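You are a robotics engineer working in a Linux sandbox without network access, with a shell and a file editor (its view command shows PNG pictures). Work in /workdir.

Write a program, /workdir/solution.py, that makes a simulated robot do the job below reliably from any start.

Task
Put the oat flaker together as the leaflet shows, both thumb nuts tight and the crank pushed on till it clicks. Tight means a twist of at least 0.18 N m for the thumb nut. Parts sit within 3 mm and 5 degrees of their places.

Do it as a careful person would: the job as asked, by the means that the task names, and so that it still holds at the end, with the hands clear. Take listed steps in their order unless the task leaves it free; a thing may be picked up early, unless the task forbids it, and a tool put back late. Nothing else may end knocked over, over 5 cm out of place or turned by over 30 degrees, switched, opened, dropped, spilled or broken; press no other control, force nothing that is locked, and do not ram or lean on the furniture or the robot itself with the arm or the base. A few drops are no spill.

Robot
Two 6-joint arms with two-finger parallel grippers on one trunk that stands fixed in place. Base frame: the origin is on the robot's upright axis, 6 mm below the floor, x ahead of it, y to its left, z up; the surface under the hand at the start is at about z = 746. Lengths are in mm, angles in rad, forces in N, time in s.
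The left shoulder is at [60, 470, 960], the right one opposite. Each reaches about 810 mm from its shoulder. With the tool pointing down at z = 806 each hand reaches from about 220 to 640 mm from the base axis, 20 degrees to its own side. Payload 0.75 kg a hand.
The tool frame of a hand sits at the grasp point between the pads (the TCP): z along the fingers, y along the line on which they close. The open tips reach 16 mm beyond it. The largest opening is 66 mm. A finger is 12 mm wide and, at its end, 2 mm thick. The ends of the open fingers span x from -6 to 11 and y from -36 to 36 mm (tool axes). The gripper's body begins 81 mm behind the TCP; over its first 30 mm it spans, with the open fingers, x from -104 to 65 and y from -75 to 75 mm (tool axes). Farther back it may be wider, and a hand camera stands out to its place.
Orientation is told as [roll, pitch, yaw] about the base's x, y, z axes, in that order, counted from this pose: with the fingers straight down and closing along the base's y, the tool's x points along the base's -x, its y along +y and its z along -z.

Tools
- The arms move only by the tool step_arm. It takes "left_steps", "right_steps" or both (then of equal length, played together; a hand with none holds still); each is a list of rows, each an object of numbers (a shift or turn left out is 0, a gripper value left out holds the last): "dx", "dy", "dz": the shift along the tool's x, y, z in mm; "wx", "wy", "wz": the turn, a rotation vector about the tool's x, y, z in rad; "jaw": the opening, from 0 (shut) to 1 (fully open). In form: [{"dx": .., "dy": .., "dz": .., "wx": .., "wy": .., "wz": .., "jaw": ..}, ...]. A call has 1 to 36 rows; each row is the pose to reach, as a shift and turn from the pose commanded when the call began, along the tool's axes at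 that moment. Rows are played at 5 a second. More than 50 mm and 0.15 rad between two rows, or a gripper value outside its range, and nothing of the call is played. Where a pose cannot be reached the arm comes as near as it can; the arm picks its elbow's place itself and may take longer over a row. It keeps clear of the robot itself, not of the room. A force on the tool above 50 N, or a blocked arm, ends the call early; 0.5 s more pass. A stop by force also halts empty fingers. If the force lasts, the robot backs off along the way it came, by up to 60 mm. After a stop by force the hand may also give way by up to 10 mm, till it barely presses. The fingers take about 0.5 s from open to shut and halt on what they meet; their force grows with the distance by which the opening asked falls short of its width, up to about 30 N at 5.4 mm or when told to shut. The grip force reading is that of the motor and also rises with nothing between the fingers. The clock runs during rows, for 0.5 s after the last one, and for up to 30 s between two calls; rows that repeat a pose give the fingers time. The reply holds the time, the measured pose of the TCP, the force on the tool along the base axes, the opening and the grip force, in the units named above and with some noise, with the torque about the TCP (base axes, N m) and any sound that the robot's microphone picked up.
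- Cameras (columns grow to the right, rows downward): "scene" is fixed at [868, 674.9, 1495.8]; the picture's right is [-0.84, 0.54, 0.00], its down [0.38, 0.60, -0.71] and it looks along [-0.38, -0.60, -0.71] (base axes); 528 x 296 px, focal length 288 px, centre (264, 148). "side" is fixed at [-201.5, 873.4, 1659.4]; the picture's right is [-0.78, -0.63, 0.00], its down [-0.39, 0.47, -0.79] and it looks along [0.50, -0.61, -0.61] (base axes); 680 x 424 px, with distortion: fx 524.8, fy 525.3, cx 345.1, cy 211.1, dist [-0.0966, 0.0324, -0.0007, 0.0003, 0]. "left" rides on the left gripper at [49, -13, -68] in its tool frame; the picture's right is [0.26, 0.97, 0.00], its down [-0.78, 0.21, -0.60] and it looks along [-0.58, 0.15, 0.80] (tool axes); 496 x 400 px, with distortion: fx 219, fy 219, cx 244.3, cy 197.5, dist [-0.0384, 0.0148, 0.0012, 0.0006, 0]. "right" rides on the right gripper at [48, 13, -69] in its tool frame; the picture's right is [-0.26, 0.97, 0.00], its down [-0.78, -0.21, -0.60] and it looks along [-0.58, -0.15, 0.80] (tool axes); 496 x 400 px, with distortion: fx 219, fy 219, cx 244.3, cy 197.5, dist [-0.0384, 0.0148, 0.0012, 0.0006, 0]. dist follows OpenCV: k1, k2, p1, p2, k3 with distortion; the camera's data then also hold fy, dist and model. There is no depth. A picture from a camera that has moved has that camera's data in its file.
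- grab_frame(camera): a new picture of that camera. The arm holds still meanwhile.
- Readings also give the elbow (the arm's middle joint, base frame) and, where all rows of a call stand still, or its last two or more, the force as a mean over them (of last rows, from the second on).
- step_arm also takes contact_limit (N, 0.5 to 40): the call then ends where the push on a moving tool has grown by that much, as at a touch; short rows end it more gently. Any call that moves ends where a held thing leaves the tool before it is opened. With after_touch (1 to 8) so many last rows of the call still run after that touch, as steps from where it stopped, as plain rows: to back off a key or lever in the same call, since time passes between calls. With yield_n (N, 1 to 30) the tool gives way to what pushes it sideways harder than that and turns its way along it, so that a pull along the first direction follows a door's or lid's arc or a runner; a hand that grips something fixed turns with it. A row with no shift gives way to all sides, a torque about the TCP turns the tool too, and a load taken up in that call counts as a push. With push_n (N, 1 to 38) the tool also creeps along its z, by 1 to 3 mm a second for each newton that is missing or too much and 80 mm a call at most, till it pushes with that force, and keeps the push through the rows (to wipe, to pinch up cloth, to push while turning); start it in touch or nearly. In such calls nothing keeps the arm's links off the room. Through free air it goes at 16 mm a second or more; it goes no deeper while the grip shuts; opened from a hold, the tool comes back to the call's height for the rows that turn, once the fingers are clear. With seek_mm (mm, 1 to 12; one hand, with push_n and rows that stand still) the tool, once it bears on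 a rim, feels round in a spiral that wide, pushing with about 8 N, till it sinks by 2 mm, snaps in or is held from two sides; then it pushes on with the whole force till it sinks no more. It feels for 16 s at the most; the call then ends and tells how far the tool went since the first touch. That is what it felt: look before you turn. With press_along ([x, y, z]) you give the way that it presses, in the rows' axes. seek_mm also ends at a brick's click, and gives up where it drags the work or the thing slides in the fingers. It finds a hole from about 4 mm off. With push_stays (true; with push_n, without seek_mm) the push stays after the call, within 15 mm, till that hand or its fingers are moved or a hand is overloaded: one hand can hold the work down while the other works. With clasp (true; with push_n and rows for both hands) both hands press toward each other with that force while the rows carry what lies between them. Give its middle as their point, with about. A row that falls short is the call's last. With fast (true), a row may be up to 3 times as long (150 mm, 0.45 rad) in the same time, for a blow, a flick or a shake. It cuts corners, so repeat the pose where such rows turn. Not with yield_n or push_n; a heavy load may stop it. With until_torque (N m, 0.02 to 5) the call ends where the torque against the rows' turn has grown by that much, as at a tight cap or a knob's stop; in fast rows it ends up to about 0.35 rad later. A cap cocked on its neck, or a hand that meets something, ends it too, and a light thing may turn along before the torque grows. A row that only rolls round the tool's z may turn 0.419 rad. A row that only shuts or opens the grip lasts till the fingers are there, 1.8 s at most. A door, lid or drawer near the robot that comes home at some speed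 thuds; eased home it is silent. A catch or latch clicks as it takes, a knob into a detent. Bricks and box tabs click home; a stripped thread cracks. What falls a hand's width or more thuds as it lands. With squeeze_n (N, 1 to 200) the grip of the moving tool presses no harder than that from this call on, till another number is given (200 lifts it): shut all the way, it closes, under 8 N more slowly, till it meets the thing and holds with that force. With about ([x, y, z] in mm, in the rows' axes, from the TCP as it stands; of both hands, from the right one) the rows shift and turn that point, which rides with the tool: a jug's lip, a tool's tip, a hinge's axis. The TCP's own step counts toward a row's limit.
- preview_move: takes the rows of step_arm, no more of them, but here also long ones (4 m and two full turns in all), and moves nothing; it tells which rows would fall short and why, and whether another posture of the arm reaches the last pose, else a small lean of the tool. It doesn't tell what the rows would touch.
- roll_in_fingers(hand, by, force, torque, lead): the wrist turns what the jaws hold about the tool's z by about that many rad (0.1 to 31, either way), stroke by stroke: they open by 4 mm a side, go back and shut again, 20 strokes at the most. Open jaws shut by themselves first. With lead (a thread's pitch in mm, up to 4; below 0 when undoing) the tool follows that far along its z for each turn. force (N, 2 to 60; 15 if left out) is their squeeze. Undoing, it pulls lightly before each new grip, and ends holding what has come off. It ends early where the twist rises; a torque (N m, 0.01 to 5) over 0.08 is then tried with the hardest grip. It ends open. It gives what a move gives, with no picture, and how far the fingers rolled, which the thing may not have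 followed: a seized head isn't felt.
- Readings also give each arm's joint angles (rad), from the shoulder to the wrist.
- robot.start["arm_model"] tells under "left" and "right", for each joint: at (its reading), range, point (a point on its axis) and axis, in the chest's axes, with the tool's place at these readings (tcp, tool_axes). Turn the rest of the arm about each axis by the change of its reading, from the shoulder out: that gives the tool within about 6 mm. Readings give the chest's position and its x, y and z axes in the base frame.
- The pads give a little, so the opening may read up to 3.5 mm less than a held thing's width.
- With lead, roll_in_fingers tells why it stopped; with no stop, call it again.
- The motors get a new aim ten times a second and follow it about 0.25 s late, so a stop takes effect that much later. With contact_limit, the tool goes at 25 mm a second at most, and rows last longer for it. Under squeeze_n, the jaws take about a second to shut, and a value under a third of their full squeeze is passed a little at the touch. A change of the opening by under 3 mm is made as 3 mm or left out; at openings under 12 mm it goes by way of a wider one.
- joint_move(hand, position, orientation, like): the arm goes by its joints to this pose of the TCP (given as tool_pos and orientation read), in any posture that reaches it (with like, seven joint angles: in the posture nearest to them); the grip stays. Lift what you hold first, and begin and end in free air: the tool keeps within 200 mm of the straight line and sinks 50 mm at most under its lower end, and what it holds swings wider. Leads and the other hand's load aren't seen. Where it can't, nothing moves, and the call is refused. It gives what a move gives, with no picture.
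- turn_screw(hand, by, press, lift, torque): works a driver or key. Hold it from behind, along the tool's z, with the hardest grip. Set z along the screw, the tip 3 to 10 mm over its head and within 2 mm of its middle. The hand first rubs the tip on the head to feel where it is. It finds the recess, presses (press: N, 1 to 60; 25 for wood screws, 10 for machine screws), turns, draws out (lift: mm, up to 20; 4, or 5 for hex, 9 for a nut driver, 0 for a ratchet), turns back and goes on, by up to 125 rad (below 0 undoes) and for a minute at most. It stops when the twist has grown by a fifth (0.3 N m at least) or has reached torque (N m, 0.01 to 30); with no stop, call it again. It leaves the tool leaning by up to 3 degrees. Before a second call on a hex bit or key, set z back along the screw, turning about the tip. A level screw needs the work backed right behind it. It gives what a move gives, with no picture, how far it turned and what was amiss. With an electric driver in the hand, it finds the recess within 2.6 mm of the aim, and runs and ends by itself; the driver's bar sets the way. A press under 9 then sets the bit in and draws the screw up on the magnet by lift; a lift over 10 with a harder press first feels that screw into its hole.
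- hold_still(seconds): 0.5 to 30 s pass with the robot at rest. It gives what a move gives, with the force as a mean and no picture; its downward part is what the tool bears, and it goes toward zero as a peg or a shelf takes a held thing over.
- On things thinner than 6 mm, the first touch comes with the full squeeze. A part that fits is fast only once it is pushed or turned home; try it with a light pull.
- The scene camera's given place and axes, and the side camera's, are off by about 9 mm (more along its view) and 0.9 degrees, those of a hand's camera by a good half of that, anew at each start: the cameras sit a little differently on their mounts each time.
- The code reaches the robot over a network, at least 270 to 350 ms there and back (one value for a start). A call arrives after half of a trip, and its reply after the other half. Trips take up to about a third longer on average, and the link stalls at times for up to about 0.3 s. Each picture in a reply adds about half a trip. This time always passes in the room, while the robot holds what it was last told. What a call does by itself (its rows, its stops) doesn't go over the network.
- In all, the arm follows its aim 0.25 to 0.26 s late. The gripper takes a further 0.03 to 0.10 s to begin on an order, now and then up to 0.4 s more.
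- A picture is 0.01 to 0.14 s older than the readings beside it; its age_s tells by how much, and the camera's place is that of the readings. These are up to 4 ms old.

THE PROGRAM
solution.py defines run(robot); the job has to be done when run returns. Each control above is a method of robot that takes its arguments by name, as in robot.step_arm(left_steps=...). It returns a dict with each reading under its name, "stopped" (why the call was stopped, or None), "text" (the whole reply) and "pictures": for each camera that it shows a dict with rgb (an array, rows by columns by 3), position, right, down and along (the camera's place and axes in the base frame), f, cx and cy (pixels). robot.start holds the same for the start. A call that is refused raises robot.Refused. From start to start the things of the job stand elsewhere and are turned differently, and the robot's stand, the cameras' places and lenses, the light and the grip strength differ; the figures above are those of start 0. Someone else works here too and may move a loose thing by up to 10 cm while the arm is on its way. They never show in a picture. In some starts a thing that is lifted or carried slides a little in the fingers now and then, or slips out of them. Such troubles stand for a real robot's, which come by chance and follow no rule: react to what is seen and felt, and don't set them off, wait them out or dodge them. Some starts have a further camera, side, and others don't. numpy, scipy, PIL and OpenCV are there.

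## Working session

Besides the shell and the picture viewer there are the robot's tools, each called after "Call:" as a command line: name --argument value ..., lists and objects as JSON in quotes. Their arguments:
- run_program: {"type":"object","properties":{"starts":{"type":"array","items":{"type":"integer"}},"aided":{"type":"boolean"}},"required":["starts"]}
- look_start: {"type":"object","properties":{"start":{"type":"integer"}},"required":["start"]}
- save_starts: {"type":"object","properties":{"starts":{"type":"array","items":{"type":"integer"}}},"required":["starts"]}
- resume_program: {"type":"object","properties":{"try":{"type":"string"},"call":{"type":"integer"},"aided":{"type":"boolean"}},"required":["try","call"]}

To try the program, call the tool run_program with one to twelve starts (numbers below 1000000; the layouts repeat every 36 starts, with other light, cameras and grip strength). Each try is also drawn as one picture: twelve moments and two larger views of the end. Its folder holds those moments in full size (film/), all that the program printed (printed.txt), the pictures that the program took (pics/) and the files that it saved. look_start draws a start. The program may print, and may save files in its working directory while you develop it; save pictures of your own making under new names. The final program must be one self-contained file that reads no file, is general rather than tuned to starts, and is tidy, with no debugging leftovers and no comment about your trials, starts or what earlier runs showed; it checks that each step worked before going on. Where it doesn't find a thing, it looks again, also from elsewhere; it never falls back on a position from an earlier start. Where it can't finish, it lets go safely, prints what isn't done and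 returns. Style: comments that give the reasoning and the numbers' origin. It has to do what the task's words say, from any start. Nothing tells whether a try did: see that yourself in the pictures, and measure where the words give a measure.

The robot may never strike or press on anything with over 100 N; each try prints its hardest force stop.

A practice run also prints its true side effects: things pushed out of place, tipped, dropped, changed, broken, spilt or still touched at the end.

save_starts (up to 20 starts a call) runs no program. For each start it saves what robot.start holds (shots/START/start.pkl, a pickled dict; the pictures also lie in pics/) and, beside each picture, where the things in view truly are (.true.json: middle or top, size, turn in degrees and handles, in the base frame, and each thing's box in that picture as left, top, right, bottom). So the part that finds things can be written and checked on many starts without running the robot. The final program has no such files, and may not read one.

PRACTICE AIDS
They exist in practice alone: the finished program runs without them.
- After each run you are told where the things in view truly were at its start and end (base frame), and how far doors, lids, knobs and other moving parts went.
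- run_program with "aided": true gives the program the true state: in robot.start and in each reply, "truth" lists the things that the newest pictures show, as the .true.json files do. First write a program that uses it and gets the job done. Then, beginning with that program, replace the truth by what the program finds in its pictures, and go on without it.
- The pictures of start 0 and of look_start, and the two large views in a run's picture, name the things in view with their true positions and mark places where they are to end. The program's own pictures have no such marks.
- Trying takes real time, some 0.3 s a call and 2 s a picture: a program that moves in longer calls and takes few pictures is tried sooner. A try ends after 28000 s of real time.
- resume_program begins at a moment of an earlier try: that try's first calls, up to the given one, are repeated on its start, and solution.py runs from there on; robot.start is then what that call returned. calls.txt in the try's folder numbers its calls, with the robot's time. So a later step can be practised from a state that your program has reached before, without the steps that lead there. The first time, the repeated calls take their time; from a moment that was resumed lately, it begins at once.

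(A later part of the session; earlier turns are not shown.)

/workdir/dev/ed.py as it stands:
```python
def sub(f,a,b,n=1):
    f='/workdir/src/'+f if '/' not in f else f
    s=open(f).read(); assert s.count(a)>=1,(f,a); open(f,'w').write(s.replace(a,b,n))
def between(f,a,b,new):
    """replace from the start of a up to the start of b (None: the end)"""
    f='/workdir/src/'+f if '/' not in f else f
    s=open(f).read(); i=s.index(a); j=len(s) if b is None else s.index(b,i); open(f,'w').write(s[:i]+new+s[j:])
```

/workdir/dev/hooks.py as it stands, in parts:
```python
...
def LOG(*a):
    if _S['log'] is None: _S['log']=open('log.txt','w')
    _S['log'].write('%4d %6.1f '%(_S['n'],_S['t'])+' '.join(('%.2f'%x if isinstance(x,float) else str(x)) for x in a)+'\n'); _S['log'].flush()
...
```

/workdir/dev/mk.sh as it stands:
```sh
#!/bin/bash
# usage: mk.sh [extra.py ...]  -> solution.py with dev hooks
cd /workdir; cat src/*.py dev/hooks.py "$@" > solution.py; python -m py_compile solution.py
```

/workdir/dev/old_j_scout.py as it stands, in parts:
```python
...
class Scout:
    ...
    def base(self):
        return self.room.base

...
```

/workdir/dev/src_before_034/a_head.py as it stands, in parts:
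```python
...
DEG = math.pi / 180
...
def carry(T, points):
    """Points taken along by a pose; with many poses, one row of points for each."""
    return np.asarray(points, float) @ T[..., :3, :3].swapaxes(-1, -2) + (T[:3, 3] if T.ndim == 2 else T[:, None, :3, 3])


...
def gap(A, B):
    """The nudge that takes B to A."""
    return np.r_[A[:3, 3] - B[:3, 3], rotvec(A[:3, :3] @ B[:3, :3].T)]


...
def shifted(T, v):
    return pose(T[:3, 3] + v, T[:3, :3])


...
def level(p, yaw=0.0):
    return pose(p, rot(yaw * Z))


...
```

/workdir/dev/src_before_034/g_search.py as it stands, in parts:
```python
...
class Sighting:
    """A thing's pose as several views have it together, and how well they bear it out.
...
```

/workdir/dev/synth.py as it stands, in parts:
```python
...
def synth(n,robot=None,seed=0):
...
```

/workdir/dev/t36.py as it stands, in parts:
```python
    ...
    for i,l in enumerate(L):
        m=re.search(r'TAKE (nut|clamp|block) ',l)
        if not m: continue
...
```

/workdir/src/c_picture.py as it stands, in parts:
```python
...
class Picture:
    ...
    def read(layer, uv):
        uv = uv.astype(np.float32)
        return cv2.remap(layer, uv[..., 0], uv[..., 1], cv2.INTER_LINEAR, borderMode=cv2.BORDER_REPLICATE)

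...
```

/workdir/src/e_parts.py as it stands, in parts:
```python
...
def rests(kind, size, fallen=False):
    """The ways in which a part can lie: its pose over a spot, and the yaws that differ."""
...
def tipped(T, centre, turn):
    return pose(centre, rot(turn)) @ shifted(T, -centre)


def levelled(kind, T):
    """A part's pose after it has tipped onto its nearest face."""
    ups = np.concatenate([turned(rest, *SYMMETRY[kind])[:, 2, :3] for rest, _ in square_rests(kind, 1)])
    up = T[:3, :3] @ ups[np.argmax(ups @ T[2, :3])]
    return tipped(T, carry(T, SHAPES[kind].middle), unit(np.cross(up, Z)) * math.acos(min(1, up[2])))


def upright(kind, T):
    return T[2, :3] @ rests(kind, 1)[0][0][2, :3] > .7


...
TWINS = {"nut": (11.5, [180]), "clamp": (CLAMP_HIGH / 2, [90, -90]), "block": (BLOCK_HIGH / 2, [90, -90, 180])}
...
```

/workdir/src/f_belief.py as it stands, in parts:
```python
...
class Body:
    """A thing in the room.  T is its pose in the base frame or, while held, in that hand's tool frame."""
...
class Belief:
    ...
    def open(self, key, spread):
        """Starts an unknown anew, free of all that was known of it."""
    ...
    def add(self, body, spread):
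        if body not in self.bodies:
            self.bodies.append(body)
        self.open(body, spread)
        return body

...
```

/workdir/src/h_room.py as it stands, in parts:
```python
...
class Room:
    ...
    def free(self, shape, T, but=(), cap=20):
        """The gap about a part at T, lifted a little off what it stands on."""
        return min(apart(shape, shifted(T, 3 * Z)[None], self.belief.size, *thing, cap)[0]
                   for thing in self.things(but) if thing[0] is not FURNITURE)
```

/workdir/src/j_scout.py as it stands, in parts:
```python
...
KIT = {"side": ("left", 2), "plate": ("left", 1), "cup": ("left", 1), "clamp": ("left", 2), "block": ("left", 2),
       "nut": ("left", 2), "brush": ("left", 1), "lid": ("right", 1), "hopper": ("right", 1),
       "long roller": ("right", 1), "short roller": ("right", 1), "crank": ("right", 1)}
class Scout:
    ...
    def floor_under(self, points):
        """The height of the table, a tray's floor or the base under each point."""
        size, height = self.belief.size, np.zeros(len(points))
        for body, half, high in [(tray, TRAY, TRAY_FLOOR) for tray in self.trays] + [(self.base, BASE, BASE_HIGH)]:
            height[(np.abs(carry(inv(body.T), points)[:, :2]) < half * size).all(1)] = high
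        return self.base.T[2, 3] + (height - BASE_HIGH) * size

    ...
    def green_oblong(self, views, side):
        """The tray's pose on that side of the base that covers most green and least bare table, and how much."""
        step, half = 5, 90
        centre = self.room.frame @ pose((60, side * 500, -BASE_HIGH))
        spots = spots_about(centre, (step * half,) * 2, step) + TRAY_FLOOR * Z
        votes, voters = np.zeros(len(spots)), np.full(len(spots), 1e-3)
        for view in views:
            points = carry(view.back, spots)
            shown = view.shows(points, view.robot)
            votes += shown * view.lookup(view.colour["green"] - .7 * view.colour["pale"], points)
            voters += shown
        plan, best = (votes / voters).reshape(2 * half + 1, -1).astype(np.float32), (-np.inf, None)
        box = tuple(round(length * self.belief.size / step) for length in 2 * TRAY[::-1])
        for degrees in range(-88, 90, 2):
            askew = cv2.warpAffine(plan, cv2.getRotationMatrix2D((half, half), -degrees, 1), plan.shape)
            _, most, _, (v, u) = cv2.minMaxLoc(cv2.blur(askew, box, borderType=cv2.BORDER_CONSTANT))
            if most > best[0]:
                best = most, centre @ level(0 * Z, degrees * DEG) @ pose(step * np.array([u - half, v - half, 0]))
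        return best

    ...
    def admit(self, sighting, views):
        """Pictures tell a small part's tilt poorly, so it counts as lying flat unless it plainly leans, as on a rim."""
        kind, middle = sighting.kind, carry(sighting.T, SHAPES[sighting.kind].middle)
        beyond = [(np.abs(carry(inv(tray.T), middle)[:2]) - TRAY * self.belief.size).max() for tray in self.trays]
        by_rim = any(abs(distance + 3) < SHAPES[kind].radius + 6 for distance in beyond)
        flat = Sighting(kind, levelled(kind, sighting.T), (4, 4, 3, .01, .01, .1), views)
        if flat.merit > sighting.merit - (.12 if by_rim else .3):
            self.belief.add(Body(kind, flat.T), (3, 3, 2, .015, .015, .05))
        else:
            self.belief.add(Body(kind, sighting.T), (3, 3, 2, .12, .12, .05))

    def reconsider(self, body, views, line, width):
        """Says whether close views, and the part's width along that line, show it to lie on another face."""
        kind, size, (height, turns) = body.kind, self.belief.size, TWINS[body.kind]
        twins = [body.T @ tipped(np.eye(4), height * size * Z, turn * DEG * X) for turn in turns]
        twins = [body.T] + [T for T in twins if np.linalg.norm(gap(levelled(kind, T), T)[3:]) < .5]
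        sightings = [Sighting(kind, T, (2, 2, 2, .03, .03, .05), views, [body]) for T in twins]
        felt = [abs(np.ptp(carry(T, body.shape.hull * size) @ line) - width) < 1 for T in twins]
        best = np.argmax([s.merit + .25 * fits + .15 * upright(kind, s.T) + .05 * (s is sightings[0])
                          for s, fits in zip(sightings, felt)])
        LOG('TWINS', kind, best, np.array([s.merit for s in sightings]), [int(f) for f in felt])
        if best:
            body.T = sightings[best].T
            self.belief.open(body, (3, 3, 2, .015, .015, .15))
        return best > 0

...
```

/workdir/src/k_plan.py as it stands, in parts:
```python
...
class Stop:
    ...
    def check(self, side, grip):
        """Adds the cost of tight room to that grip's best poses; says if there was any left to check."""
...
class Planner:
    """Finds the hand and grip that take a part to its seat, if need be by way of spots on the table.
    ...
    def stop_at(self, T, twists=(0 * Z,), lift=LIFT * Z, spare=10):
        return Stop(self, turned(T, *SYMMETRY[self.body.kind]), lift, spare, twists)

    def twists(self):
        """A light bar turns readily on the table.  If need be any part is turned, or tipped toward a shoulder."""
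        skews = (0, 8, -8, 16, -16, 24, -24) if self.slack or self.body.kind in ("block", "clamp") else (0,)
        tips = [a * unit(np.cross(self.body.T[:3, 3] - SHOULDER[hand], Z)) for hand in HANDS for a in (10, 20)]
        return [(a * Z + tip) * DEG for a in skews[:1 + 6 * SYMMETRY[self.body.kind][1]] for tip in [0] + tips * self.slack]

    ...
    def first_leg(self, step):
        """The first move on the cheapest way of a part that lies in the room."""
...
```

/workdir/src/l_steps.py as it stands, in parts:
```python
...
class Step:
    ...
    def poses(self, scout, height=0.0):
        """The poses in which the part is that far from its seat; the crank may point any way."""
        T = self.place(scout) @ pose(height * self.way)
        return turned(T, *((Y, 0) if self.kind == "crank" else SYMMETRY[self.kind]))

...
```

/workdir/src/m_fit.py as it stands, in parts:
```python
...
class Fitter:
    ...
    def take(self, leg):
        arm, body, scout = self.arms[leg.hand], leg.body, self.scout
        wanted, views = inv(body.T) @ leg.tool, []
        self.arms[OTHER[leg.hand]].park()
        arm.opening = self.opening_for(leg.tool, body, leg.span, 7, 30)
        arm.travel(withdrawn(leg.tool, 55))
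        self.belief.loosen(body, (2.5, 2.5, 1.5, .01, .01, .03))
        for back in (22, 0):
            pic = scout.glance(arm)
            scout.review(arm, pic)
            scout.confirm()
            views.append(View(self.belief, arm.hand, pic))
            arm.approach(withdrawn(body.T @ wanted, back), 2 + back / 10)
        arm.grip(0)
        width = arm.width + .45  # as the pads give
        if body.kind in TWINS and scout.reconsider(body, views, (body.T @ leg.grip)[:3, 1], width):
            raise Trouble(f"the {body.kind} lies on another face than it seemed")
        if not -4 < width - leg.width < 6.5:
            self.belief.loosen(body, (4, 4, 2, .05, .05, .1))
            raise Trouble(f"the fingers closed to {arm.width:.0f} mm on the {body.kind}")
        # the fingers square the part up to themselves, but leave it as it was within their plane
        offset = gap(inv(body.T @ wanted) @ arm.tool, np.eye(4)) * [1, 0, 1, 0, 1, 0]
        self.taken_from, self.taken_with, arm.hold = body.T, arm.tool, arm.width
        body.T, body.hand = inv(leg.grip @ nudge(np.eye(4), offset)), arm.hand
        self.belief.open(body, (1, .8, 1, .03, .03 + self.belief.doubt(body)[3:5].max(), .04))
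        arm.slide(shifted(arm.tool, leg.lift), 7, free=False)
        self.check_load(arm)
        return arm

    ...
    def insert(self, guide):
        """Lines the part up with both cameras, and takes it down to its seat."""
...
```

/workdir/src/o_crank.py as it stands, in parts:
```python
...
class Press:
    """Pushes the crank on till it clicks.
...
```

```bash
cd /workdir && python - <<'E'
import sys; sys.path.insert(0,'dev')
from ed import *
sub('src/g_search.py','''        for view in views:
            match = view.match(shape, T, P + self.CAMERA, but)
''','''        self.found = self.expected = 0.0  # px of edge
        for view in views:
            match = view.match(shape, T, P + self.CAMERA, but)
            self.found, self.expected = self.found + match.share * match.length, self.expected + match.length
''')
sub('src/j_scout.py','''[int(f) for f in felt])''','''[int(f) for f in felt], [(int(s.found), int(s.expected)) for s in sightings])''')
E
cd dev; sed -i "s/TAKE (nut|clamp|block) /TAKE (%s) '%os.environ.get('K','nut|clamp|block')+'/" t36.py; (K=block python t36.py 033_start{0,2,3,8,10,12} > /tmp/a.txt 2>&1 & K=block python t36.py 033_start{14,20,22,28,29,32} > /tmp/b.txt 2>&1; wait); cat /tmp/a.txt /tmp/b.txt | python -c "
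import sys,re
for l in sys.stdin:
    p=eval(re.search(r'\[\(.*\)\]',l)[0]); print(l[:26],p[0],p[3],'diff',p[0][0]-p[3][0],p[0][1]-p[3][1],[round(f-.25*e) for f,e in p])
"
```

```text
start0 block [61, 62] trut (777, 1087) (534, 762) diff 243 325 [505, 276, 208, 344]
start0 block [67, 68] trut (765, 1130) (515, 787) diff 250 343 [482, 240, 293, 318]
start0 block [72, 73] trut (638, 1062) (462, 735) diff 176 327 [372, 140, 217, 278]
start2 block [59, 60] trut (625, 1087) (469, 755) diff 156 332 [353, 265, 219, 280]
start2 block [64, 65] trut (757, 1067) (415, 652) diff 342 415 [490, 248, 274, 252]
start2 block [70, 71] trut (886, 1195) (594, 820) diff 292 375 [587, 280, 334, 389]
start2 block [75, 76] trut (804, 1152) (595, 802) diff 209 350 [516, 296, 262, 394]
start3 block [58, 59] trut (783, 1122) (546, 737) diff 237 385 [502, 252, 202, 362]
start3 block [63, 64] trut (671, 1120) (434, 822) diff 237 298 [391, 156, 169, 228]
start3 block [69, 70] trut (676, 1002) (515, 707) diff 161 295 [426, 134, 169, 338]
start3 block [74, 75] trut (645, 1105) (488, 772) diff 157 333 [369, 256, 218, 295]
start8 block [44, 45] trut (773, 1145) (570, 740) diff 203 405 [487, 165, 180, 385]
start8 block [50, 51] trut (821, 1062) (571, 745) diff 250 317 [556, 316, 259, 385]
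start8 block [55, 56] trut (686, 1132) (530, 817) diff 156 315 [403, 147, 217, 326]
start10 block [44, 45] tru (782, 1090) (579, 805) diff 203 285 [510, 309, 211, 378]
start10 block [50, 51] tru (825, 1165) (610, 815) diff 215 350 [534, 281, 210, 406]
start10 block [55, 56] tru (795, 1100) (550, 800) diff 245 300 [520, 280, 285, 350]
start12 block [42, 43] tru (807, 1097) (609, 750) diff 198 347 [533, 204, 269, 422]
start12 block [47, 48] tru (909, 1240) (634, 822) diff 275 418 [599, 252, 166, 428]
start14 block [45, 46] tru (733, 990) (497, 712) diff 236 278 [486, 181, 208, 319]
start14 block [51, 52] tru (714, 1042) (570, 730) diff 144 312 [454, 216, 310, 388]
start14 block [56, 57] tru (669, 1137) (480, 797) diff 189 340 [385, 256, 223, 281]
start20 block [47, 48] tru (732, 1182) (558, 825) diff 174 357 [436, 294, 238, 352]
start20 block [53, 54] tru (893, 1255) (636, 877) diff 257 378 [579, 222, 193, 417]
start20 block [58, 59] tru (853, 1250) (618, 842) diff 235 408 [540, 165, 142, 408]
start22 block [68, 69] tru (838, 1122) (598, 767) diff 240 355 [558, 114, 223, 406]
start22 block [73, 74] tru (672, 1180) (503, 822) diff 169 358 [377, 212, 246, 298]
start22 block [81, 82] tru (695, 1110) (488, 815) diff 207 295 [418, 167, 205, 284]
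start22 block [86, 87] tru (746, 1212) (524, 845) diff 222 367 [443, 190, 246, 313]
start28 block [47, 48] tru (789, 1120) (585, 832) diff 204 288 [509, 256, 332, 377]
start28 block [53, 54] tru (762, 1180) (558, 797) diff 204 383 [467, 177, 227, 359]
start28 block [58, 59] tru (812, 1087) (637, 792) diff 175 295 [540, 290, 200, 439]
start29 block [45, 46] tru (898, 1352) (650, 997) diff 248 355 [560, 215, 212, 401]
start29 block [51, 52] tru (967, 1330) (743, 935) diff 224 395 [634, 311, 257, 509]
start29 block [56, 57] tru (755, 1085) (493, 760) diff 262 325 [484, 329, 278, 303]
start32 block [60, 61] tru (877, 1162) (660, 795) diff 217 367 [586, 281, 213, 461]
start32 block [66, 67] tru (904, 1227) (649, 820) diff 255 407 [597, 161, 249, 444]
start32 block [71, 72] tru (846, 1162) (623, 815) diff 223 347 [556, 190, 148, 419]
```

```bash
cd /workdir && python - <<'E'
import sys; sys.path.insert(0,'dev')
from ed import *
sub('src/g_search.py','''        self.found = self.expected = 0.0  # px of edge
''','''        self.proof = 0.0  # px of edge found, beyond what chance would give
''')
sub('src/g_search.py','''            self.found, self.expected = self.found + match.share * match.length, self.expected + match.length
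''','''            self.proof += (match.share - .25) * match.length
''')
between('src/j_scout.py','''        if flat.merit > sighting.merit - (.12 if by_rim else .3):''','''        if best:''','''        if flat.merit > sighting.merit - (.12 if by_rim else .3):
            self.reconsider(self.belief.add(Body(kind, flat.T), (3, 3, 2, .015, .015, .05)), views)
        else:
            self.belief.add(Body(kind, sighting.T), (3, 3, 2, .12, .12, .05))

    def reconsider(self, body, views, line=Z, width=0.0):
        """Says whether the views, and the part's width along that line, show it to lie on another face."""
        if body.kind not in TWINS:
            return False
        kind, size, (height, turns) = body.kind, self.belief.size, TWINS[body.kind]
        twins = [body.T @ tipped(np.eye(4), height * size * Z, turn * DEG * X) for turn in turns]
        twins = [body.T] + [T for T in twins if np.linalg.norm(gap(levelled(kind, T), T)[3:]) < .5]
        sightings = [Sighting(kind, T, (2, 2, 2, .03, .03, .05), views, [body]) for T in twins]
        felt = [abs(np.ptp(carry(T, body.shape.hull * size) @ line) - width) < 1 for T in twins]
        best = np.argmax([(s.proof + 50) * (1 + .25 * fits + .1 * upright(kind, s.T) + .03 * (s is sightings[0]))
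                          for s, fits in zip(sightings, felt)])
        LOG('TWINS', kind, best, [int(s.proof) for s in sightings], [int(f) for f in felt])
''')
sub('src/m_fit.py','if body.kind in TWINS and scout.reconsider','if scout.reconsider')
E
sed -n '/def admit/,/def outlook/p' src/j_scout.py; grep -n "def add" -A8 src/f_belief.py
cd dev;  (K="nut|clamp" python t36.py 033_start{0,2,3,8,10,12} > /tmp/a.txt 2>&1 & K="nut|clamp" python t36.py 033_start{14,20,22,28,29,32} > /tmp/b.txt 2>&1; wait); cat /tmp/a.txt /tmp/b.txt | sed 's/ w .*[0-9] / /' | sort -k2,2 -s | cut -c6-
```

```text
    def admit(self, sighting, views):
        """Pictures tell a small part's tilt poorly, so it counts as lying flat unless it plainly leans, as on a rim."""
        kind, middle = sighting.kind, carry(sighting.T, SHAPES[sighting.kind].middle)
        beyond = [(np.abs(carry(inv(tray.T), middle)[:2]) - TRAY * self.belief.size).max() for tray in self.trays]
        by_rim = any(abs(distance + 3) < SHAPES[kind].radius + 6 for distance in beyond)
        flat = Sighting(kind, levelled(kind, sighting.T), (4, 4, 3, .01, .01, .1), views)
        if flat.merit > sighting.merit - (.12 if by_rim else .3):
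            self.reconsider(self.belief.add(Body(kind, flat.T), (3, 3, 2, .015, .015, .05)), views)
        else:
            self.belief.add(Body(kind, sighting.T), (3, 3, 2, .12, .12, .05))

    def reconsider(self, body, views, line=Z, width=0.0):
        """Says whether the views, and the part's width along that line, show it to lie on another face."""
        if body.kind not in TWINS:
            return False
        kind, size, (height, turns) = body.kind, self.belief.size, TWINS[body.kind]
        twins = [body.T @ tipped(np.eye(4), height * size * Z, turn * DEG * X) for turn in turns]
        twins = [body.T] + [T for T in twins if np.linalg.norm(gap(levelled(kind, T), T)[3:]) < .5]
        sightings = [Sighting(kind, T, (2, 2, 2, .03, .03, .05), views, [body]) for T in twins]
        felt = [abs(np.ptp(carry(T, body.shape.hull * size) @ line) - width) < 1 for T in twins]
        best = np.argmax([(s.proof + 50) * (1 + .25 * fits + .1 * upright(kind, s.T) + .03 * (s is sightings[0]))
                          for s, fits in zip(sightings, felt)])
        LOG('TWINS', kind, best, [int(s.proof) for s in sightings], [int(f) for f in felt])
        if best:
            body.T = sightings[best].T
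            self.belief.open(body, (3, 3, 2, .015, .015, .15))
        return best > 0

    def outlook(self, arm, point, distance, turn, tilt, bare=False):
46:    def add(self, body, spread):
47-        if body not in self.bodies:
48-            self.bodies.append(body)
49-        self.open(body, spread)
50-        return body
51-
52-    def loosen(self, key, spread):
53-        s = self.slots[key]
54-        self.P[s, s] += np.diag(np.square(spread))
0 clamp [91, 92] truth 0 was 0 ->  [375, 227, 232] [1, 0, 0] 
0 clamp [97, 98] truth 0 was 0 ->  [296, 210, 207] [1, 0, 0] 
0 clamp [102, 103] truth 0 was 0 ->  [350, 204, 207] [1, 0, 0] 
2 clamp [93, 94] truth 0 was 0 ->  [316, 171, 169] [1, 0, 0] 
2 clamp [99, 100] truth 0 was 0 ->  [408, 193, 189] [1, 0, 0] 
2 clamp [104, 105] truth 0 was 0 ->  [377, 251, 248] [1, 0, 0] 
3 clamp [93, 94] truth 0 was 0 ->  [425, 263, 271] [1, 0, 0] 
3 clamp [98, 99] truth 0 was 1 ->  [449, 224, 236] [1, 0, 0] 
3 clamp [104, 105] truth 0 was 0 ->  [450, 293, 292] [1, 0, 0] 
3 clamp [109, 110] truth 0 was 1 ->  [419, 232, 230] [1, 0, 0] 
8 clamp [73, 74] truth 0 was 0 ->  [324, 224, 218] [1, 0, 0] 
8 clamp [79, 80] truth 0 was 0 ->  [336, 221, 207] [0, 1, 1] 
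8 clamp [84, 85] truth 90 was 3 -> 89 [292, 481, 472] [0, 0, 0] <<<<
10 clamp [98, 99] truth 0 was 0 ->  [365, 264, 259] [1, 0, 0] 
10 clamp [104, 105] truth 0 was 0 ->  [347, 190, 183] [1, 0, 0] 
10 clamp [109, 110] truth 0 was 1 ->  [388, 230, 230] [0, 0, 0] 
14 clamp [74, 75] truth 0 was 0 ->  [345, 204, 210] [1, 0, 0] 
14 clamp [80, 81] truth 0 was 0 ->  [327, 212, 205] [0, 0, 0] 
20 clamp [77, 78] truth 0 was 0 ->  [317, 188, 196] [1, 0, 0] 
20 clamp [83, 84] truth 0 was 1 ->  [278, 154, 160] [1, 0, 0] 
22 clamp [104, 105] truth 0 was 0 ->  [371, 254, 264] [1, 0, 0] 
22 clamp [109, 110] truth 0 was 1 ->  [360, 316, 316] [0, 1, 1] 
22 clamp [115, 116] truth 0 was 0 ->  [422, 254, 256] [0, 0, 0] 
22 clamp [120, 121] truth 0 was 0 ->  [467, 317, 317] [1, 0, 0] 
28 clamp [76, 77] truth 0 was 0 ->  [425, 294, 293] [1, 0, 0] 
28 clamp [84, 85] truth 0 was 0 ->  [345, 221, 228] [1, 0, 0] 
28 clamp [89, 90] truth 0 was 0 ->  [304, 152, 156] [1, 0, 0] 
29 clamp [76, 77] truth 0 was 0 ->  [418, 240, 246] [1, 0, 0] 
29 clamp [85, 86] truth 0 was 0 ->  [462, 305, 305] [1, 0, 0] 
29 clamp [90, 91] truth 0 was 1 ->  [325, 201, 196] [1, 0, 0] 
32 clamp [89, 90] truth 0 was 0 ->  [436, 271, 276] [1, 0, 0] 
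32 clamp [96, 97] truth 0 was 0 ->  [384, 151, 147] [0, 0, 0] 
32 clamp [101, 102] truth 0 was 0 ->  [406, 287, 281] [1, 0, 0] 
0 nut [125, 126] truth 0 was 2 ->  [258, 146] [1, 1] 
0 nut [144, 145] truth 0 was 1 ->  [259, 146] [1, 1] 
0 nut [164, 165] truth 0 was 1 ->  [266, 140] [1, 1] 
0 nut [183, 184] truth 0 was 1 ->  [240, 118] [1, 1] 
0 nut [188, 189] truth 0 was 1 ->  [261, 129] [1, 1] 
2 nut [116, 117] truth 0 was 3 ->  [193, 186] [1, 1] 
2 nut [137, 138] truth 0 was 1 ->  [208, 80] [0, 0] 
2 nut [150, 151] truth 90 was 90 -> 89 [81, 146] [0, 0] <<<<
3 nut [121, 122] truth 0 was 1 ->  [257, 135] [1, 1] 
3 nut [143, 144] truth 0 was 2 ->  [187, 154] [1, 1] 
3 nut [148, 149] truth 0 was 2 ->  [220, 178] [1, 1] 
14 nut [94, 95] truth 0 was 2 ->  [232, 122] [1, 1] 
14 nut [122, 123] truth 0 was 1 ->  [195, 153] [1, 1] 
20 nut [95, 96] truth 0 was 0 ->  [221, 189] [1, 1] 
20 nut [119, 120] truth 0 was 1 ->  [212, 163] [1, 1] 
22 nut [132, 133] truth 0 was 1 ->  [275, 120] [1, 1] 
22 nut [157, 158] truth 0 was 1 ->  [263, 122] [1, 1] 
22 nut [162, 163] truth 0 was 0 ->  [194, 181] [1, 1] 
28 nut [106, 107] truth 0 was 1 ->  [224, 111] [1, 1] 
28 nut [133, 134] truth 0 was 0 ->  [214, 171] [1, 1] 
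29 nut [106, 107] truth 0 was 1 ->  [238, 114] [1, 1] 
29 nut [126, 127] truth 0 was 169 -> 11 [208, 228] [0, 0] <<<<
29 nut [131, 132] truth 90 was 90 -> 89 [105, 161] [1, 1] <<<<
```

```bash
cd /workdir && sed -i 's/self.proof += (match.share - .25) \* match.length/self.proof += (match.share - .38) * match.length/; s/# px of edge found, beyond what chance would give/# px of edge found, beyond what a look-alike would give/' src/g_search.py && cd dev;  (python t36.py 033_start{0,2,3,8,10,12} > /tmp/a.txt 2>&1 & python t36.py 033_start{14,20,22,28,29,32} > /tmp/b.txt 2>&1; wait); cat /tmp/a.txt /tmp/b.txt | grep "<<<\|Error\|lost"; cat /tmp/a.txt /tmp/b.txt | python -c "
import sys,re,collections
r=collections.defaultdict(list)
for l in sys.stdin:
    p=eval(re.findall(r'\[.*?\]',l)[1]); r[l.split()[1]].append(round((max(p[1:])+50)/(p[0]+50),2))
for k in r: print(k,sorted(r[k])[-9:])"; cat synth.py | cut -c1-260
```

```text
start2 nut [150, 151] truth 90 was 90 -> 89 [37, 102] [0, 0] w 25.7 <<<<
start8 clamp [84, 85] truth 90 was 3 -> 89 [174, 362, 354] [0, 0, 0] w 16.0 <<<<
start22 clamp [109, 110] truth 0 was 1 -> 86 [254, 232, 233] [0, 1, 1] w 17.8 <<<<
start29 nut [126, 127] truth 0 was 169 -> 11 [129, 173] [0, 0] w 26.6 <<<<
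start29 nut [131, 132] truth 90 was 90 -> 89 [53, 110] [1, 1] w 25.3 <<<<
block [0.86, 0.86, 0.87, 0.88, 0.88, 0.89, 0.89, 0.89, 0.93]
clamp [0.63, 0.66, 0.67, 0.69, 0.69, 0.69, 0.71, 0.93, 1.84]
nut [0.73, 0.73, 0.73, 0.79, 0.85, 0.89, 1.25, 1.55, 1.75]
# exec'd: synth(n, robot) -> a prepared Job from the true layout
def synth(n,robot=None,seed=0):
    import json,glob
    rng=np.random.default_rng(1000*seed+n); th={}
    for f in glob.glob('/workdir/shots/%d/pics/*.true.json'%n):
        for t in json.load(open(f))['things']: th[t['name'],tuple(t['centre'])]=t
    job=Job.__new__(Job); B=job.belief=Belief(); job.room=Room(B); job.arms={h:Arm(robot,B,job.room,h) for h in HANDS}; S=job.scout=Scout(B,job.room,job.arms)
    job.fitter,job.steps,job.doubts=Fitter(S),leaflet(),[]
    k=B.x[B.slots['size']]=json.load(open('/workdir/dev/scales.json'))[n]*.9627
    for h,a in job.arms.items(): B.q[h]=joints_for(h,PARKED[h]); a.aim=B.q[h].copy(); a.sure=True; B.x[B.slots['zero',h]]=rng.normal(size=6)*[.015,.012,.012,.03,.03,.03]
    w=open('/workdir/dev/bases.txt').read().split('\n')[n].split(); table=float(w[-1]); sp=(1,1,1,.01,.01,.01)
    names={'flaker side':'side','bearing block':'block','bearing clamp':'clamp','flake cup':'cup','top plate':'plate','flaker brush':'brush','hopper lid':'lid','thumb nut':'nut'}
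    for t in th.values():
        if t['name']=='flaker brush': table=t['foot_top_z'][0]-TRAY_FLOOR*k
    S.base=B.add(Body('base',level((float(w[2]),float(w[3]),table+BASE_HIGH*k),float(w[6])*DEG)),sp); job.room.frame=S.base.T; job.room.unseen=0
    for t in th.values():
        kind=names.get(t['name'],t['name']); yaw=(t['yaw']+(180 if 'roller' in kind else 0 if kind=='crank' else 90))*DEG
        T=level((*t['centre'][:2],t['foot_top_z'][0]),yaw)@rests(kind,k)[0][0]
        if 'roller' in kind: T[2,3]=t['centre'][2]
        B.add(Body(kind,T),sp)
        if kind=='brush': B.add(Body('left tray',level((*t['centre'][:2],table),yaw)@pose(np.array([27,-22,0])*k)),sp)
        if kind=='short roller': ry=yaw
    h=S.of_kind('hopper')[0].T; B.add(Body('right tray',level((*h[:2,3],table),ry)@pose(np.array([-95,-72,0])*k)),sp)
    return job
```

```bash
cd /workdir && grep -A22 "PIC 110 " runs/033_start10/log.txt | cut -c1-170; grep -A16 "PIC 80 " runs/033_start8/log.txt | cut -c1-170
```

```text
 417  996.6 PIC 110 right
 417  996.6   TRUTH bearing clamp [363.0, -70.0, 741.0] yaw 61.00 tilt 0 [734.0, 749.0]
 417  996.6   TRUTH bearing clamp [474.0, 56.0, 859.0] yaw 94.00 tilt 5 [848.0, 869.0]
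 417  996.6   match clamp share 0.79 len 367 seen 0.88 sur 6.7 [4.32 0.22 1.49] [-1.12  0.58 -0.21]
 418  999.6   move right v6 to [359.6 -71.2 758.9] err [2.8 2.1 1.6] [ 0.3 -0.3 -0. ] w 24.2 F [-1.3, -0.7, 3.1]
 419 1001.1   move right v6 to [357.7 -72.8 758. ] err [0.9 0.4 0.7] [ 0.1  0.2 -0.7] w 24.2 F [1.4, 3.8, -1.8]
 420 1002.8   grip right 0.0 -> 14.4
 421 1005.4   move right v7 to [356.2 -72.8 802.7] err [-1.5  0.1 -0.2] [-0.   0.4  0. ] w 14.4 F [0.3, -0.2, -5.7]
 422 1005.4 PIC 111 right
 422 1005.4   TRUTH bearing clamp [361.0, -72.0, 788.0] yaw 69.00 tilt 88 [779.0, 797.0]
 422 1005.4   TRUTH bearing clamp [474.0, 56.0, 859.0] yaw 94.00 tilt 5 [848.0, 869.0]
 422 1005.4   match clamp* share 0.42 len 355 seen 0.74 sur 3.3 [-0.63 -1.62 -2.17] [-3.68  0.1   0.36]
 422 1005.4   match clamp* share 0.50 len 317 seen 0.74 sur 1.8 [ 1.72 -4.49 -2.6 ] [-3.82 10.75 -1.71]
 422 1005.4   match clamp* share 0.51 len 315 seen 0.74 sur 0.9 [ 1.69 -4.59 -2.7 ] [-4.09 10.99 -1.72]
 422 1005.4 UNSEEN clamp [False, None, None]
 422 1005.4 TROUBLE the clamp doesn't sit in the fingers as it should
 423 1010.7   move right v28 to [336.9  24.5 794.8] err [ 0.7 -1.  -1.1] [-0.2  0.3  0. ] w 14.4 F [1.0, 0.8, 3.0]
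 424 1010.7 PIC 112 right
 424 1010.7   TRUTH bearing clamp [339.0, 27.0, 780.0] yaw -55.00 tilt 93 [770.0, 789.0]
 424 1010.7   TRUTH bearing clamp [474.0, 56.0, 859.0] yaw 94.00 tilt 5 [848.0, 869.0]
 424 1010.7   match clamp* share 0.52 len 320 seen 0.71 sur 4.5 [ 4.62  4.01 -2.65] [-0.68 -2.19  0.21]
 424 1010.7   match clamp* share 0.53 len 320 seen 0.73 sur 1.6 [ 4.29  1.96 -1.42] [-8.5  -4.37 -1.62]
 424 1010.7   load [ 3.65 -2.71 25.37] doubt [0.31 0.35 0.6  0.91 0.52 0.4 ]
 301  715.9 PIC 80 left
 301  715.9   TRUTH bearing clamp [521.0, 76.0, 869.0] yaw -81.00 tilt 0 [862.0, 877.0]
 301  715.9   TRUTH bearing clamp [473.0, 198.0, 758.0] yaw -73.00 tilt 0 [750.0, 765.0]
 301  715.9   match clamp share 0.75 len 240 seen 0.60 sur 0.2 [-0.02  0.07  0.  ] [0.16 0.02 0.02]
 302  718.9   move left v6 to [476.1 191.5 776. ] err [ 1.6 -6.9  6.3] [-0.6 -0.8 -0.5] w 22.9 F [-7.8, 3.8, 4.4]
 303  720.8   move left v6 to [473.7 196.1 768.1] err [-0.8 -2.4 -1.6] [ 0.2 -0.1 -0.1] w 22.6 F [2.0, -2.3, 2.9]
 304  722.1   move left v6 to [473.5 199.  770.1] err [-1.1  0.6  0.4] [-0.1 -0.  -0. ] w 22.6 F [9.7, -6.4, -4.2]
 305  723.7   grip left 0.0 -> 14.5
 306  726.4   move left v7 to [473.9 200.5 815.4] err [0.6 1.2 0.1] [0.  0.2 0. ] w 14.5 F [-1.0, -0.3, -5.3]
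 307  726.4 PIC 81 left
 307  726.4   TRUTH bearing clamp [521.0, 76.0, 869.0] yaw -81.00 tilt 0 [862.0, 877.0]
 307  726.4   TRUTH bearing clamp [473.0, 201.0, 804.0] yaw 171.00 tilt 90 [795.0, 812.0]
 307  726.4   match clamp* share 0.47 len 355 seen 0.75 sur 3.1 [-0.88  0.2  -1.46] [-0.86  7.49 -1.83]
 307  726.4   match clamp* share 0.55 len 357 seen 0.76 sur 1.4 [-1.17  1.44 -1.44] [ 4.27 10.09 -2.66]
 307  726.4   load [ 3.38 -1.75 22.41] doubt [0.28 0.59 0.49 2.22 0.76 0.31]
 308  731.6   move left v28 to [387.6  43.7 801.1] err [ 0.9 -1.4 -0.1] [ 0.1  0.2 -0. ] w 14.5 F [0.0, 0.2, 3.0]
 309  731.6 PIC 82 left
```

```bash
cd /workdir && python - <<'E'
import sys; sys.path.insert(0,'dev')
from ed import *
between('src/j_scout.py','''        felt = [abs(np.ptp''','''        if best:''','''        # a part that is gripped askew seems wider than it is, but none seems narrower
        excess = [width - np.ptp(carry(T, body.shape.hull * size) @ line) for T in twins]
        felt = np.interp(excess, (-1.6, -.8, .6, 1.2), (.3, 1.25, 1.25, 1))
        best = np.argmax([max(s.proof + 50, 10) * fit * (1 + .1 * upright(kind, s.T) + .03 * (s is sightings[0]))
                          for s, fit in zip(sightings, felt)])
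        LOG('TWINS', kind, best, [int(s.proof) for s in sightings], felt)
''')
E
cat > dev/t37.py <<'E'
# every kind in every fallen rest: is there a plan?
import core; from core import *
core.LOG=lambda *a:None
exec(open('/workdir/dev/synth.py').read())
rng=np.random.default_rng(int(sys.argv[1])); t0=time.time()
kinds=sys.argv[2].split(',') if len(sys.argv)>2 else list(KIT)
cases=[(k,i) for k in kinds for i in range(len(rests(k,1,True)))]
while time.time()-t0<480:
    kind,i=cases[rng.integers(len(cases))]; n=rng.integers(36); job=synth(n); S=job.scout
    steps=[s for s in job.steps if s.kind==kind]; step=steps[rng.integers(len(steps))]
    for s in job.steps:
        if s is step: break
        b=[b for b in S.loose if b.kind==s.kind]
        if b: b[0].T=s.poses(S)[0]; b[0].fitted=True
    b=[b for b in S.loose if b.kind==kind]
    if not b: continue
    body=b[0]; rest=rests(kind,job.belief.size,True)[i][0]
    for _ in range(200):
        u=rng.random()**2; p=body.T[:3,3]*(1-u)+u*S.base.T[:3,3]+rng.normal(size=3)*40; p[2]=S.floor_under(p[None])[0]
        T=level(p,rng.random()*6.28)@rest
        if job.room.free(body.shape,T,[body]+S.trays+[S.base])>0 and job.room.free(body.shape,shifted(T,2*Z),[body])>0: break
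    else: continue
    body.T=T; t=time.time(); leg=Planner(S,body).first_leg(step); bold=''
    if not leg: leg=Planner(S,body,bold=True).first_leg(step); bold='bold'
    print(kind,'|',i,'|',n,np.round(p[:2]),'|','%.1f'%leg.cost if leg else 'NONE',bold,'|','%.0f'%(time.time()-t),flush=True)
E
cd dev; (timeout 570 python t37.py 1 > /tmp/a.txt 2>&1 & timeout 570 python t37.py 2 > /tmp/b.txt 2>&1; wait); cat > /tmp/sum37.py <<'E'
import sys,collections
r=collections.defaultdict(list)
for l in sys.stdin:
    w=[x.strip() for x in l.split('|')]
    if len(w)<5: print(l,end=''); continue
    r[w[0],w[1]].append(w)
for k in sorted(r): v=r[k]; print(k,len(v),'none',sum('NONE' in w[3] for w in v),'bold',sum('bold' in w[3] and 'NONE' not in w[3] for w in v),'tmax',max(int(w[4]) for w in v),[w[2] for w in v if 'NONE' in w[3]][:4])
E
cat /tmp/a.txt /tmp/b.txt | python /tmp/sum37.py
```

```text
('block', '0') 6 none 0 bold 0 tmax 2 []
('block', '1') 8 none 1 bold 2 tmax 16 ['19 [604. 269.]']
('block', '2') 5 none 2 bold 0 tmax 133 ['5 [445. -33.]', '31 [585. -43.]']
('brush', '0') 4 none 0 bold 0 tmax 1 []
('brush', '1') 3 none 0 bold 0 tmax 1 []
('clamp', '0') 7 none 0 bold 0 tmax 2 []
('clamp', '1') 5 none 0 bold 0 tmax 47 []
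('crank', '0') 10 none 0 bold 0 tmax 4 []
('crank', '1') 6 none 1 bold 0 tmax 20 ['22 [ 185. -507.]']
('cup', '0') 7 none 0 bold 0 tmax 3 []
('cup', '1') 5 none 0 bold 0 tmax 1 []
('cup', '2') 8 none 0 bold 0 tmax 8 []
('hopper', '0') 6 none 0 bold 0 tmax 0 []
('hopper', '1') 13 none 0 bold 4 tmax 0 []
('hopper', '2') 6 none 1 bold 0 tmax 1 ['15 [ 581. -262.]']
('hopper', '3') 4 none 4 bold 0 tmax 1 ['1 [ 571. -146.]', '9 [ 536. -312.]', '6 [ 566. -385.]', '4 [ 605. -228.]']
('lid', '0') 5 none 0 bold 0 tmax 0 []
('lid', '1') 2 none 2 bold 0 tmax 0 ['27 [ 458. -448.]', '19 [ 589. -310.]']
('lid', '2') 3 none 3 bold 0 tmax 0 ['23 [ 426. -188.]', '27 [ 449. -412.]', '8 [ 705. -268.]']
('long roller', '0') 7 none 2 bold 0 tmax 11 ['6 [ 551. -300.]', '7 [ 474. -187.]']
('nut', '0') 5 none 0 bold 0 tmax 5 []
('nut', '1') 8 none 1 bold 0 tmax 38 ['19 [151. 252.]']
('nut', '2') 7 none 0 bold 1 tmax 32 []
('nut', '3') 6 none 0 bold 1 tmax 75 []
('plate', '0') 4 none 0 bold 0 tmax 0 []
('short roller', '0') 4 none 0 bold 1 tmax 20 []
('side', '0') 9 none 0 bold 0 tmax 1 []
('side', '1') 5 none 2 bold 0 tmax 4 ['25 [624. -23.]', '9 [533.  84.]']
('side', '2') 3 none 0 bold 0 tmax 1 []
```

```bash
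cd /workdir && cat src/h_room.py | sed -n 1,60p; sed -n 20,94p src/e_parts.py | grep -n "side\|lid\|hopper" ; cd dev; python - <<'E'
s=open('t37.py').read()
s=s.replace("cases=[(k,i) for k in kinds for i in range(len(rests(k,1,True)))]","cases=[(k,i) for k in kinds if ':' not in k for i in range(len(rests(k,1,True)))]+[(k.split(':')[0],int(k.split(':')[1])) for k in kinds if ':' in k]")
s=s.replace("<480","<float(os.environ.get('T',480))")
s=s.replace("    print(kind,","""    if not leg:
        P=Planner(S,body,bold=True); st=P.stop_at(body.T,P.twists()); a=np.isfinite(st.costs.min(2)).sum(1)
        for sd in (0,1):
            for g in range(len(P.grips)):
                while st.check(sd,g): pass
        bold+=' start %s->%s yaw %.0f'%(a,np.isfinite(st.costs.min(2)).sum(1),math.atan2(T[1,2],T[0,2])/DEG)
    print(kind,""")
open('t37.py','w').write(s)
E
(T=100 timeout 570 python t37.py 1 side:1 > /tmp/a.txt 2>&1 & T=100 timeout 570 python t37.py 2 hopper:1,hopper:2,side:2,cup:1 > /tmp/b.txt 2>&1; wait); cat /tmp/a.txt /tmp/b.txt | python /tmp/sum37.py; grep -h NONE /tmp/a.txt /tmp/b.txt | head -40
```

```text
# ---------------------------------------------------------------- keeping clear

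# Seen from the flaker's base, which stands square to the table: the table top, the wall some
# 590 mm to the right, and the leaflet, whose foot is 150 to 200 mm behind and which leans back.
FURNITURE = (Shape().box((-900, 900), (-900, 1200), (-200, -BASE_HIGH))
             .box((-900, 900), (-900, -555), (-200, 900))
             .solid([(x, y, z) for y in (-305, 280) for x, z in ((158, -24), (265, 270), (500, 270), (500, -24))])
             .done(500))
PARKED = {hand: pose((340, 376 * SIDE[hand], 1070), FINGERS_DOWN) for hand in HANDS}
LIMB = 38.0  # the radius of forearm and elbow
HAND_POINTS = np.r_[PALM.bones[::5], [(0, sign * y, z) for sign in (1, -1) for y, z in ((36, 16), (49, -16), (60, -40))]]


def apart(a, poses, size, b, T, other_size, cap):
    """How far shape a, in each of the poses, stays from shape b at T; at most `cap`."""
    result = np.full(len(poses), float(cap))
    near = (np.linalg.norm(carry(poses, a.middle[None] * size)[:, 0] - carry(T, b.middle * other_size), axis=1)
            < a.radius * size + b.radius * other_size + cap)
    if near.any():
        within = inv(T) @ poses[near]
        result[near] = b.nearest(carry(within, a.bones * size) / other_size, cap)
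        if b not in (FURNITURE, DECK):
            result[near] = np.minimum(result[near], a.nearest(carry(inv(within), b.bones * other_size) / size, cap))
    return result


def forearm(hand, tools):
    """Points from the wrist to the elbow, for each tool pose."""
    q = joints_for(hand, tools)
    out = UPPER_ARM[0] * np.cos(q[:, 1]) + UPPER_ARM[2] * np.sin(q[:, 1])
    up = UPPER_ARM[2] * np.cos(q[:, 1]) - UPPER_ARM[0] * np.sin(q[:, 1])
    elbow = SHOULDER[hand] + np.c_[out * np.cos(q[:, 0]), out * np.sin(q[:, 0]), up]
    wrist = tools[:, :3, 3] - HAND * tools[:, :3, 2]
    return wrist[:, None] + np.linspace(0, 1, 9)[:, None] * (elbow - wrist)[:, None]


def strain(hand, tools, slack=False):
    """How awkward each tool pose is for that arm: 0 is easy, and infinity out of the question."""
    q = joints_for(hand, tools)
    room = np.minimum(q - LOWEST, HIGHEST - q)
    # At 0.2 rad the elbow is straight and at 0 the wrist is; near there small moves take large turns.
    # An upper arm that leans back puts the elbow out toward the wall.
    least = np.stack([q[..., 2] - .46, q[..., 4] - .17, room[..., 3:].min(-1) - .1, q[..., 1] + .4,
                      2 * room[..., 1] - .13], -1)
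    cost = (np.clip(1 - least / [.45, .35, .3, .3, .3], 0, None) ** 2 * [2, 1.5, 1, 1, 1]).sum(-1) + .1 * q[..., 3] ** 2
    return np.where((least > -.06 * slack).all(-1), cost, np.inf)


class Room:
    """Tells how much room a hand and its load have."""

    def __init__(self, belief):
        self.belief = belief
        self.frame = None  # where the base stood at first
        self.unseen = 170.0  # while parts are sought, all up to this height over the table counts as taken
        self.shyness = 5.0  # how far the robot keeps the hand, as it reads it, from its own deck

    @property
    def table(self):
        return self.frame[2, 3] - BASE_HIGH * self.belief.size
10:def side_shape():
14:        s.solid([(sign * u, y, v) for u, v in [(55.2, SADDLE)] + post for y in (-9, 9)])
48:def hopper_shape():
53:def lid_shape():
65:        s.solid(np.array([x, y, 0]) + np.r_[r * circle(Z, 8), r * circle(Z, 8) + h * Z])
70:    "base": base_shape(), "side": side_shape(), "block": block_shape(), "crank": crank_shape(),
71:    "clamp": slab_shape(36.5, 9, CLAMP_HIGH, [(0, 3.57, 1)]), "hopper": hopper_shape(), "lid": lid_shape(),
('cup', '1') 32 none 1 bold 1 tmax 18 ['6 [548. 232.]']
('hopper', '1') 28 none 0 bold 3 tmax 1 []
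('hopper', '2') 19 none 3 bold 3 tmax 2 ['20 [ 486. -200.]', '16 [ 511. -200.]', '26 [ 633. -275.]']
('side', '1') 44 none 9 bold 14 tmax 12 ['0 [696.  58.]', '0 [595.  82.]', '24 [ 601. -119.]', '23 [504.  22.]']
('side', '2') 30 none 0 bold 0 tmax 1 []
side | 1 | 0 [696.  58.] | NONE bold start [0 0]->[0 0] yaw 1 | 1
side | 1 | 0 [595.  82.] | NONE bold start [32 29]->[0 0] yaw -125 | 5
side | 1 | 24 [ 601. -119.] | NONE bold start [ 0 16]->[0 0] yaw 87 | 1
side | 1 | 23 [504.  22.] | NONE bold start [40 78]->[0 0] yaw -109 | 12
side | 1 | 8 [646. 129.] | NONE bold start [4 0]->[0 0] yaw -82 | 1
side | 1 | 15 [643. -16.] | NONE bold start [0 0]->[0 0] yaw -9 | 1
side | 1 | 6 [615. -39.] | NONE bold start [0 0]->[0 0] yaw 36 | 1
side | 1 | 6 [775. 253.] | NONE bold start [0 0]->[0 0] yaw 7 | 1
side | 1 | 31 [562. -62.] | NONE bold start [ 7 68]->[0 0] yaw -143 | 10
cup | 1 | 6 [548. 232.] | NONE bold start [56  0]->[0 0] yaw -36 | 18
hopper | 2 | 20 [ 486. -200.] | NONE bold start [0 0]->[0 0] yaw 61 | 1
hopper | 2 | 16 [ 511. -200.] | NONE bold start [0 0]->[0 0] yaw 9 | 1
hopper | 2 | 26 [ 633. -275.] | NONE bold start [0 0]->[0 0] yaw 40 | 1
```

```bash
cd /workdir && cat > dev/x9.py <<'E'
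_pulse=Press.pulse
def _pulse2(s,forces):
    if forces[0]==8 and int(_S['robot'].start['left_tool_pos'][0]*10)%2: forces=(6,); LOG('SOFTPRESS')
    return _pulse(s,forces)
Press.pulse=_pulse2
E
dev/mk.sh && timeout 200 python dev/dry.py 3 && cp -r src dev/src_before_035 && dev/mk.sh dev/x9.py && echo built; df -h /workdir | tail -1; du -sh runs
```

```text
3 ok calls 682 sim 2002 cpu 44 legs 23 [(12.3, 'block')]  
built
/dev/vda        252G  8.3G   73G  11% /
6.7G	runs
```

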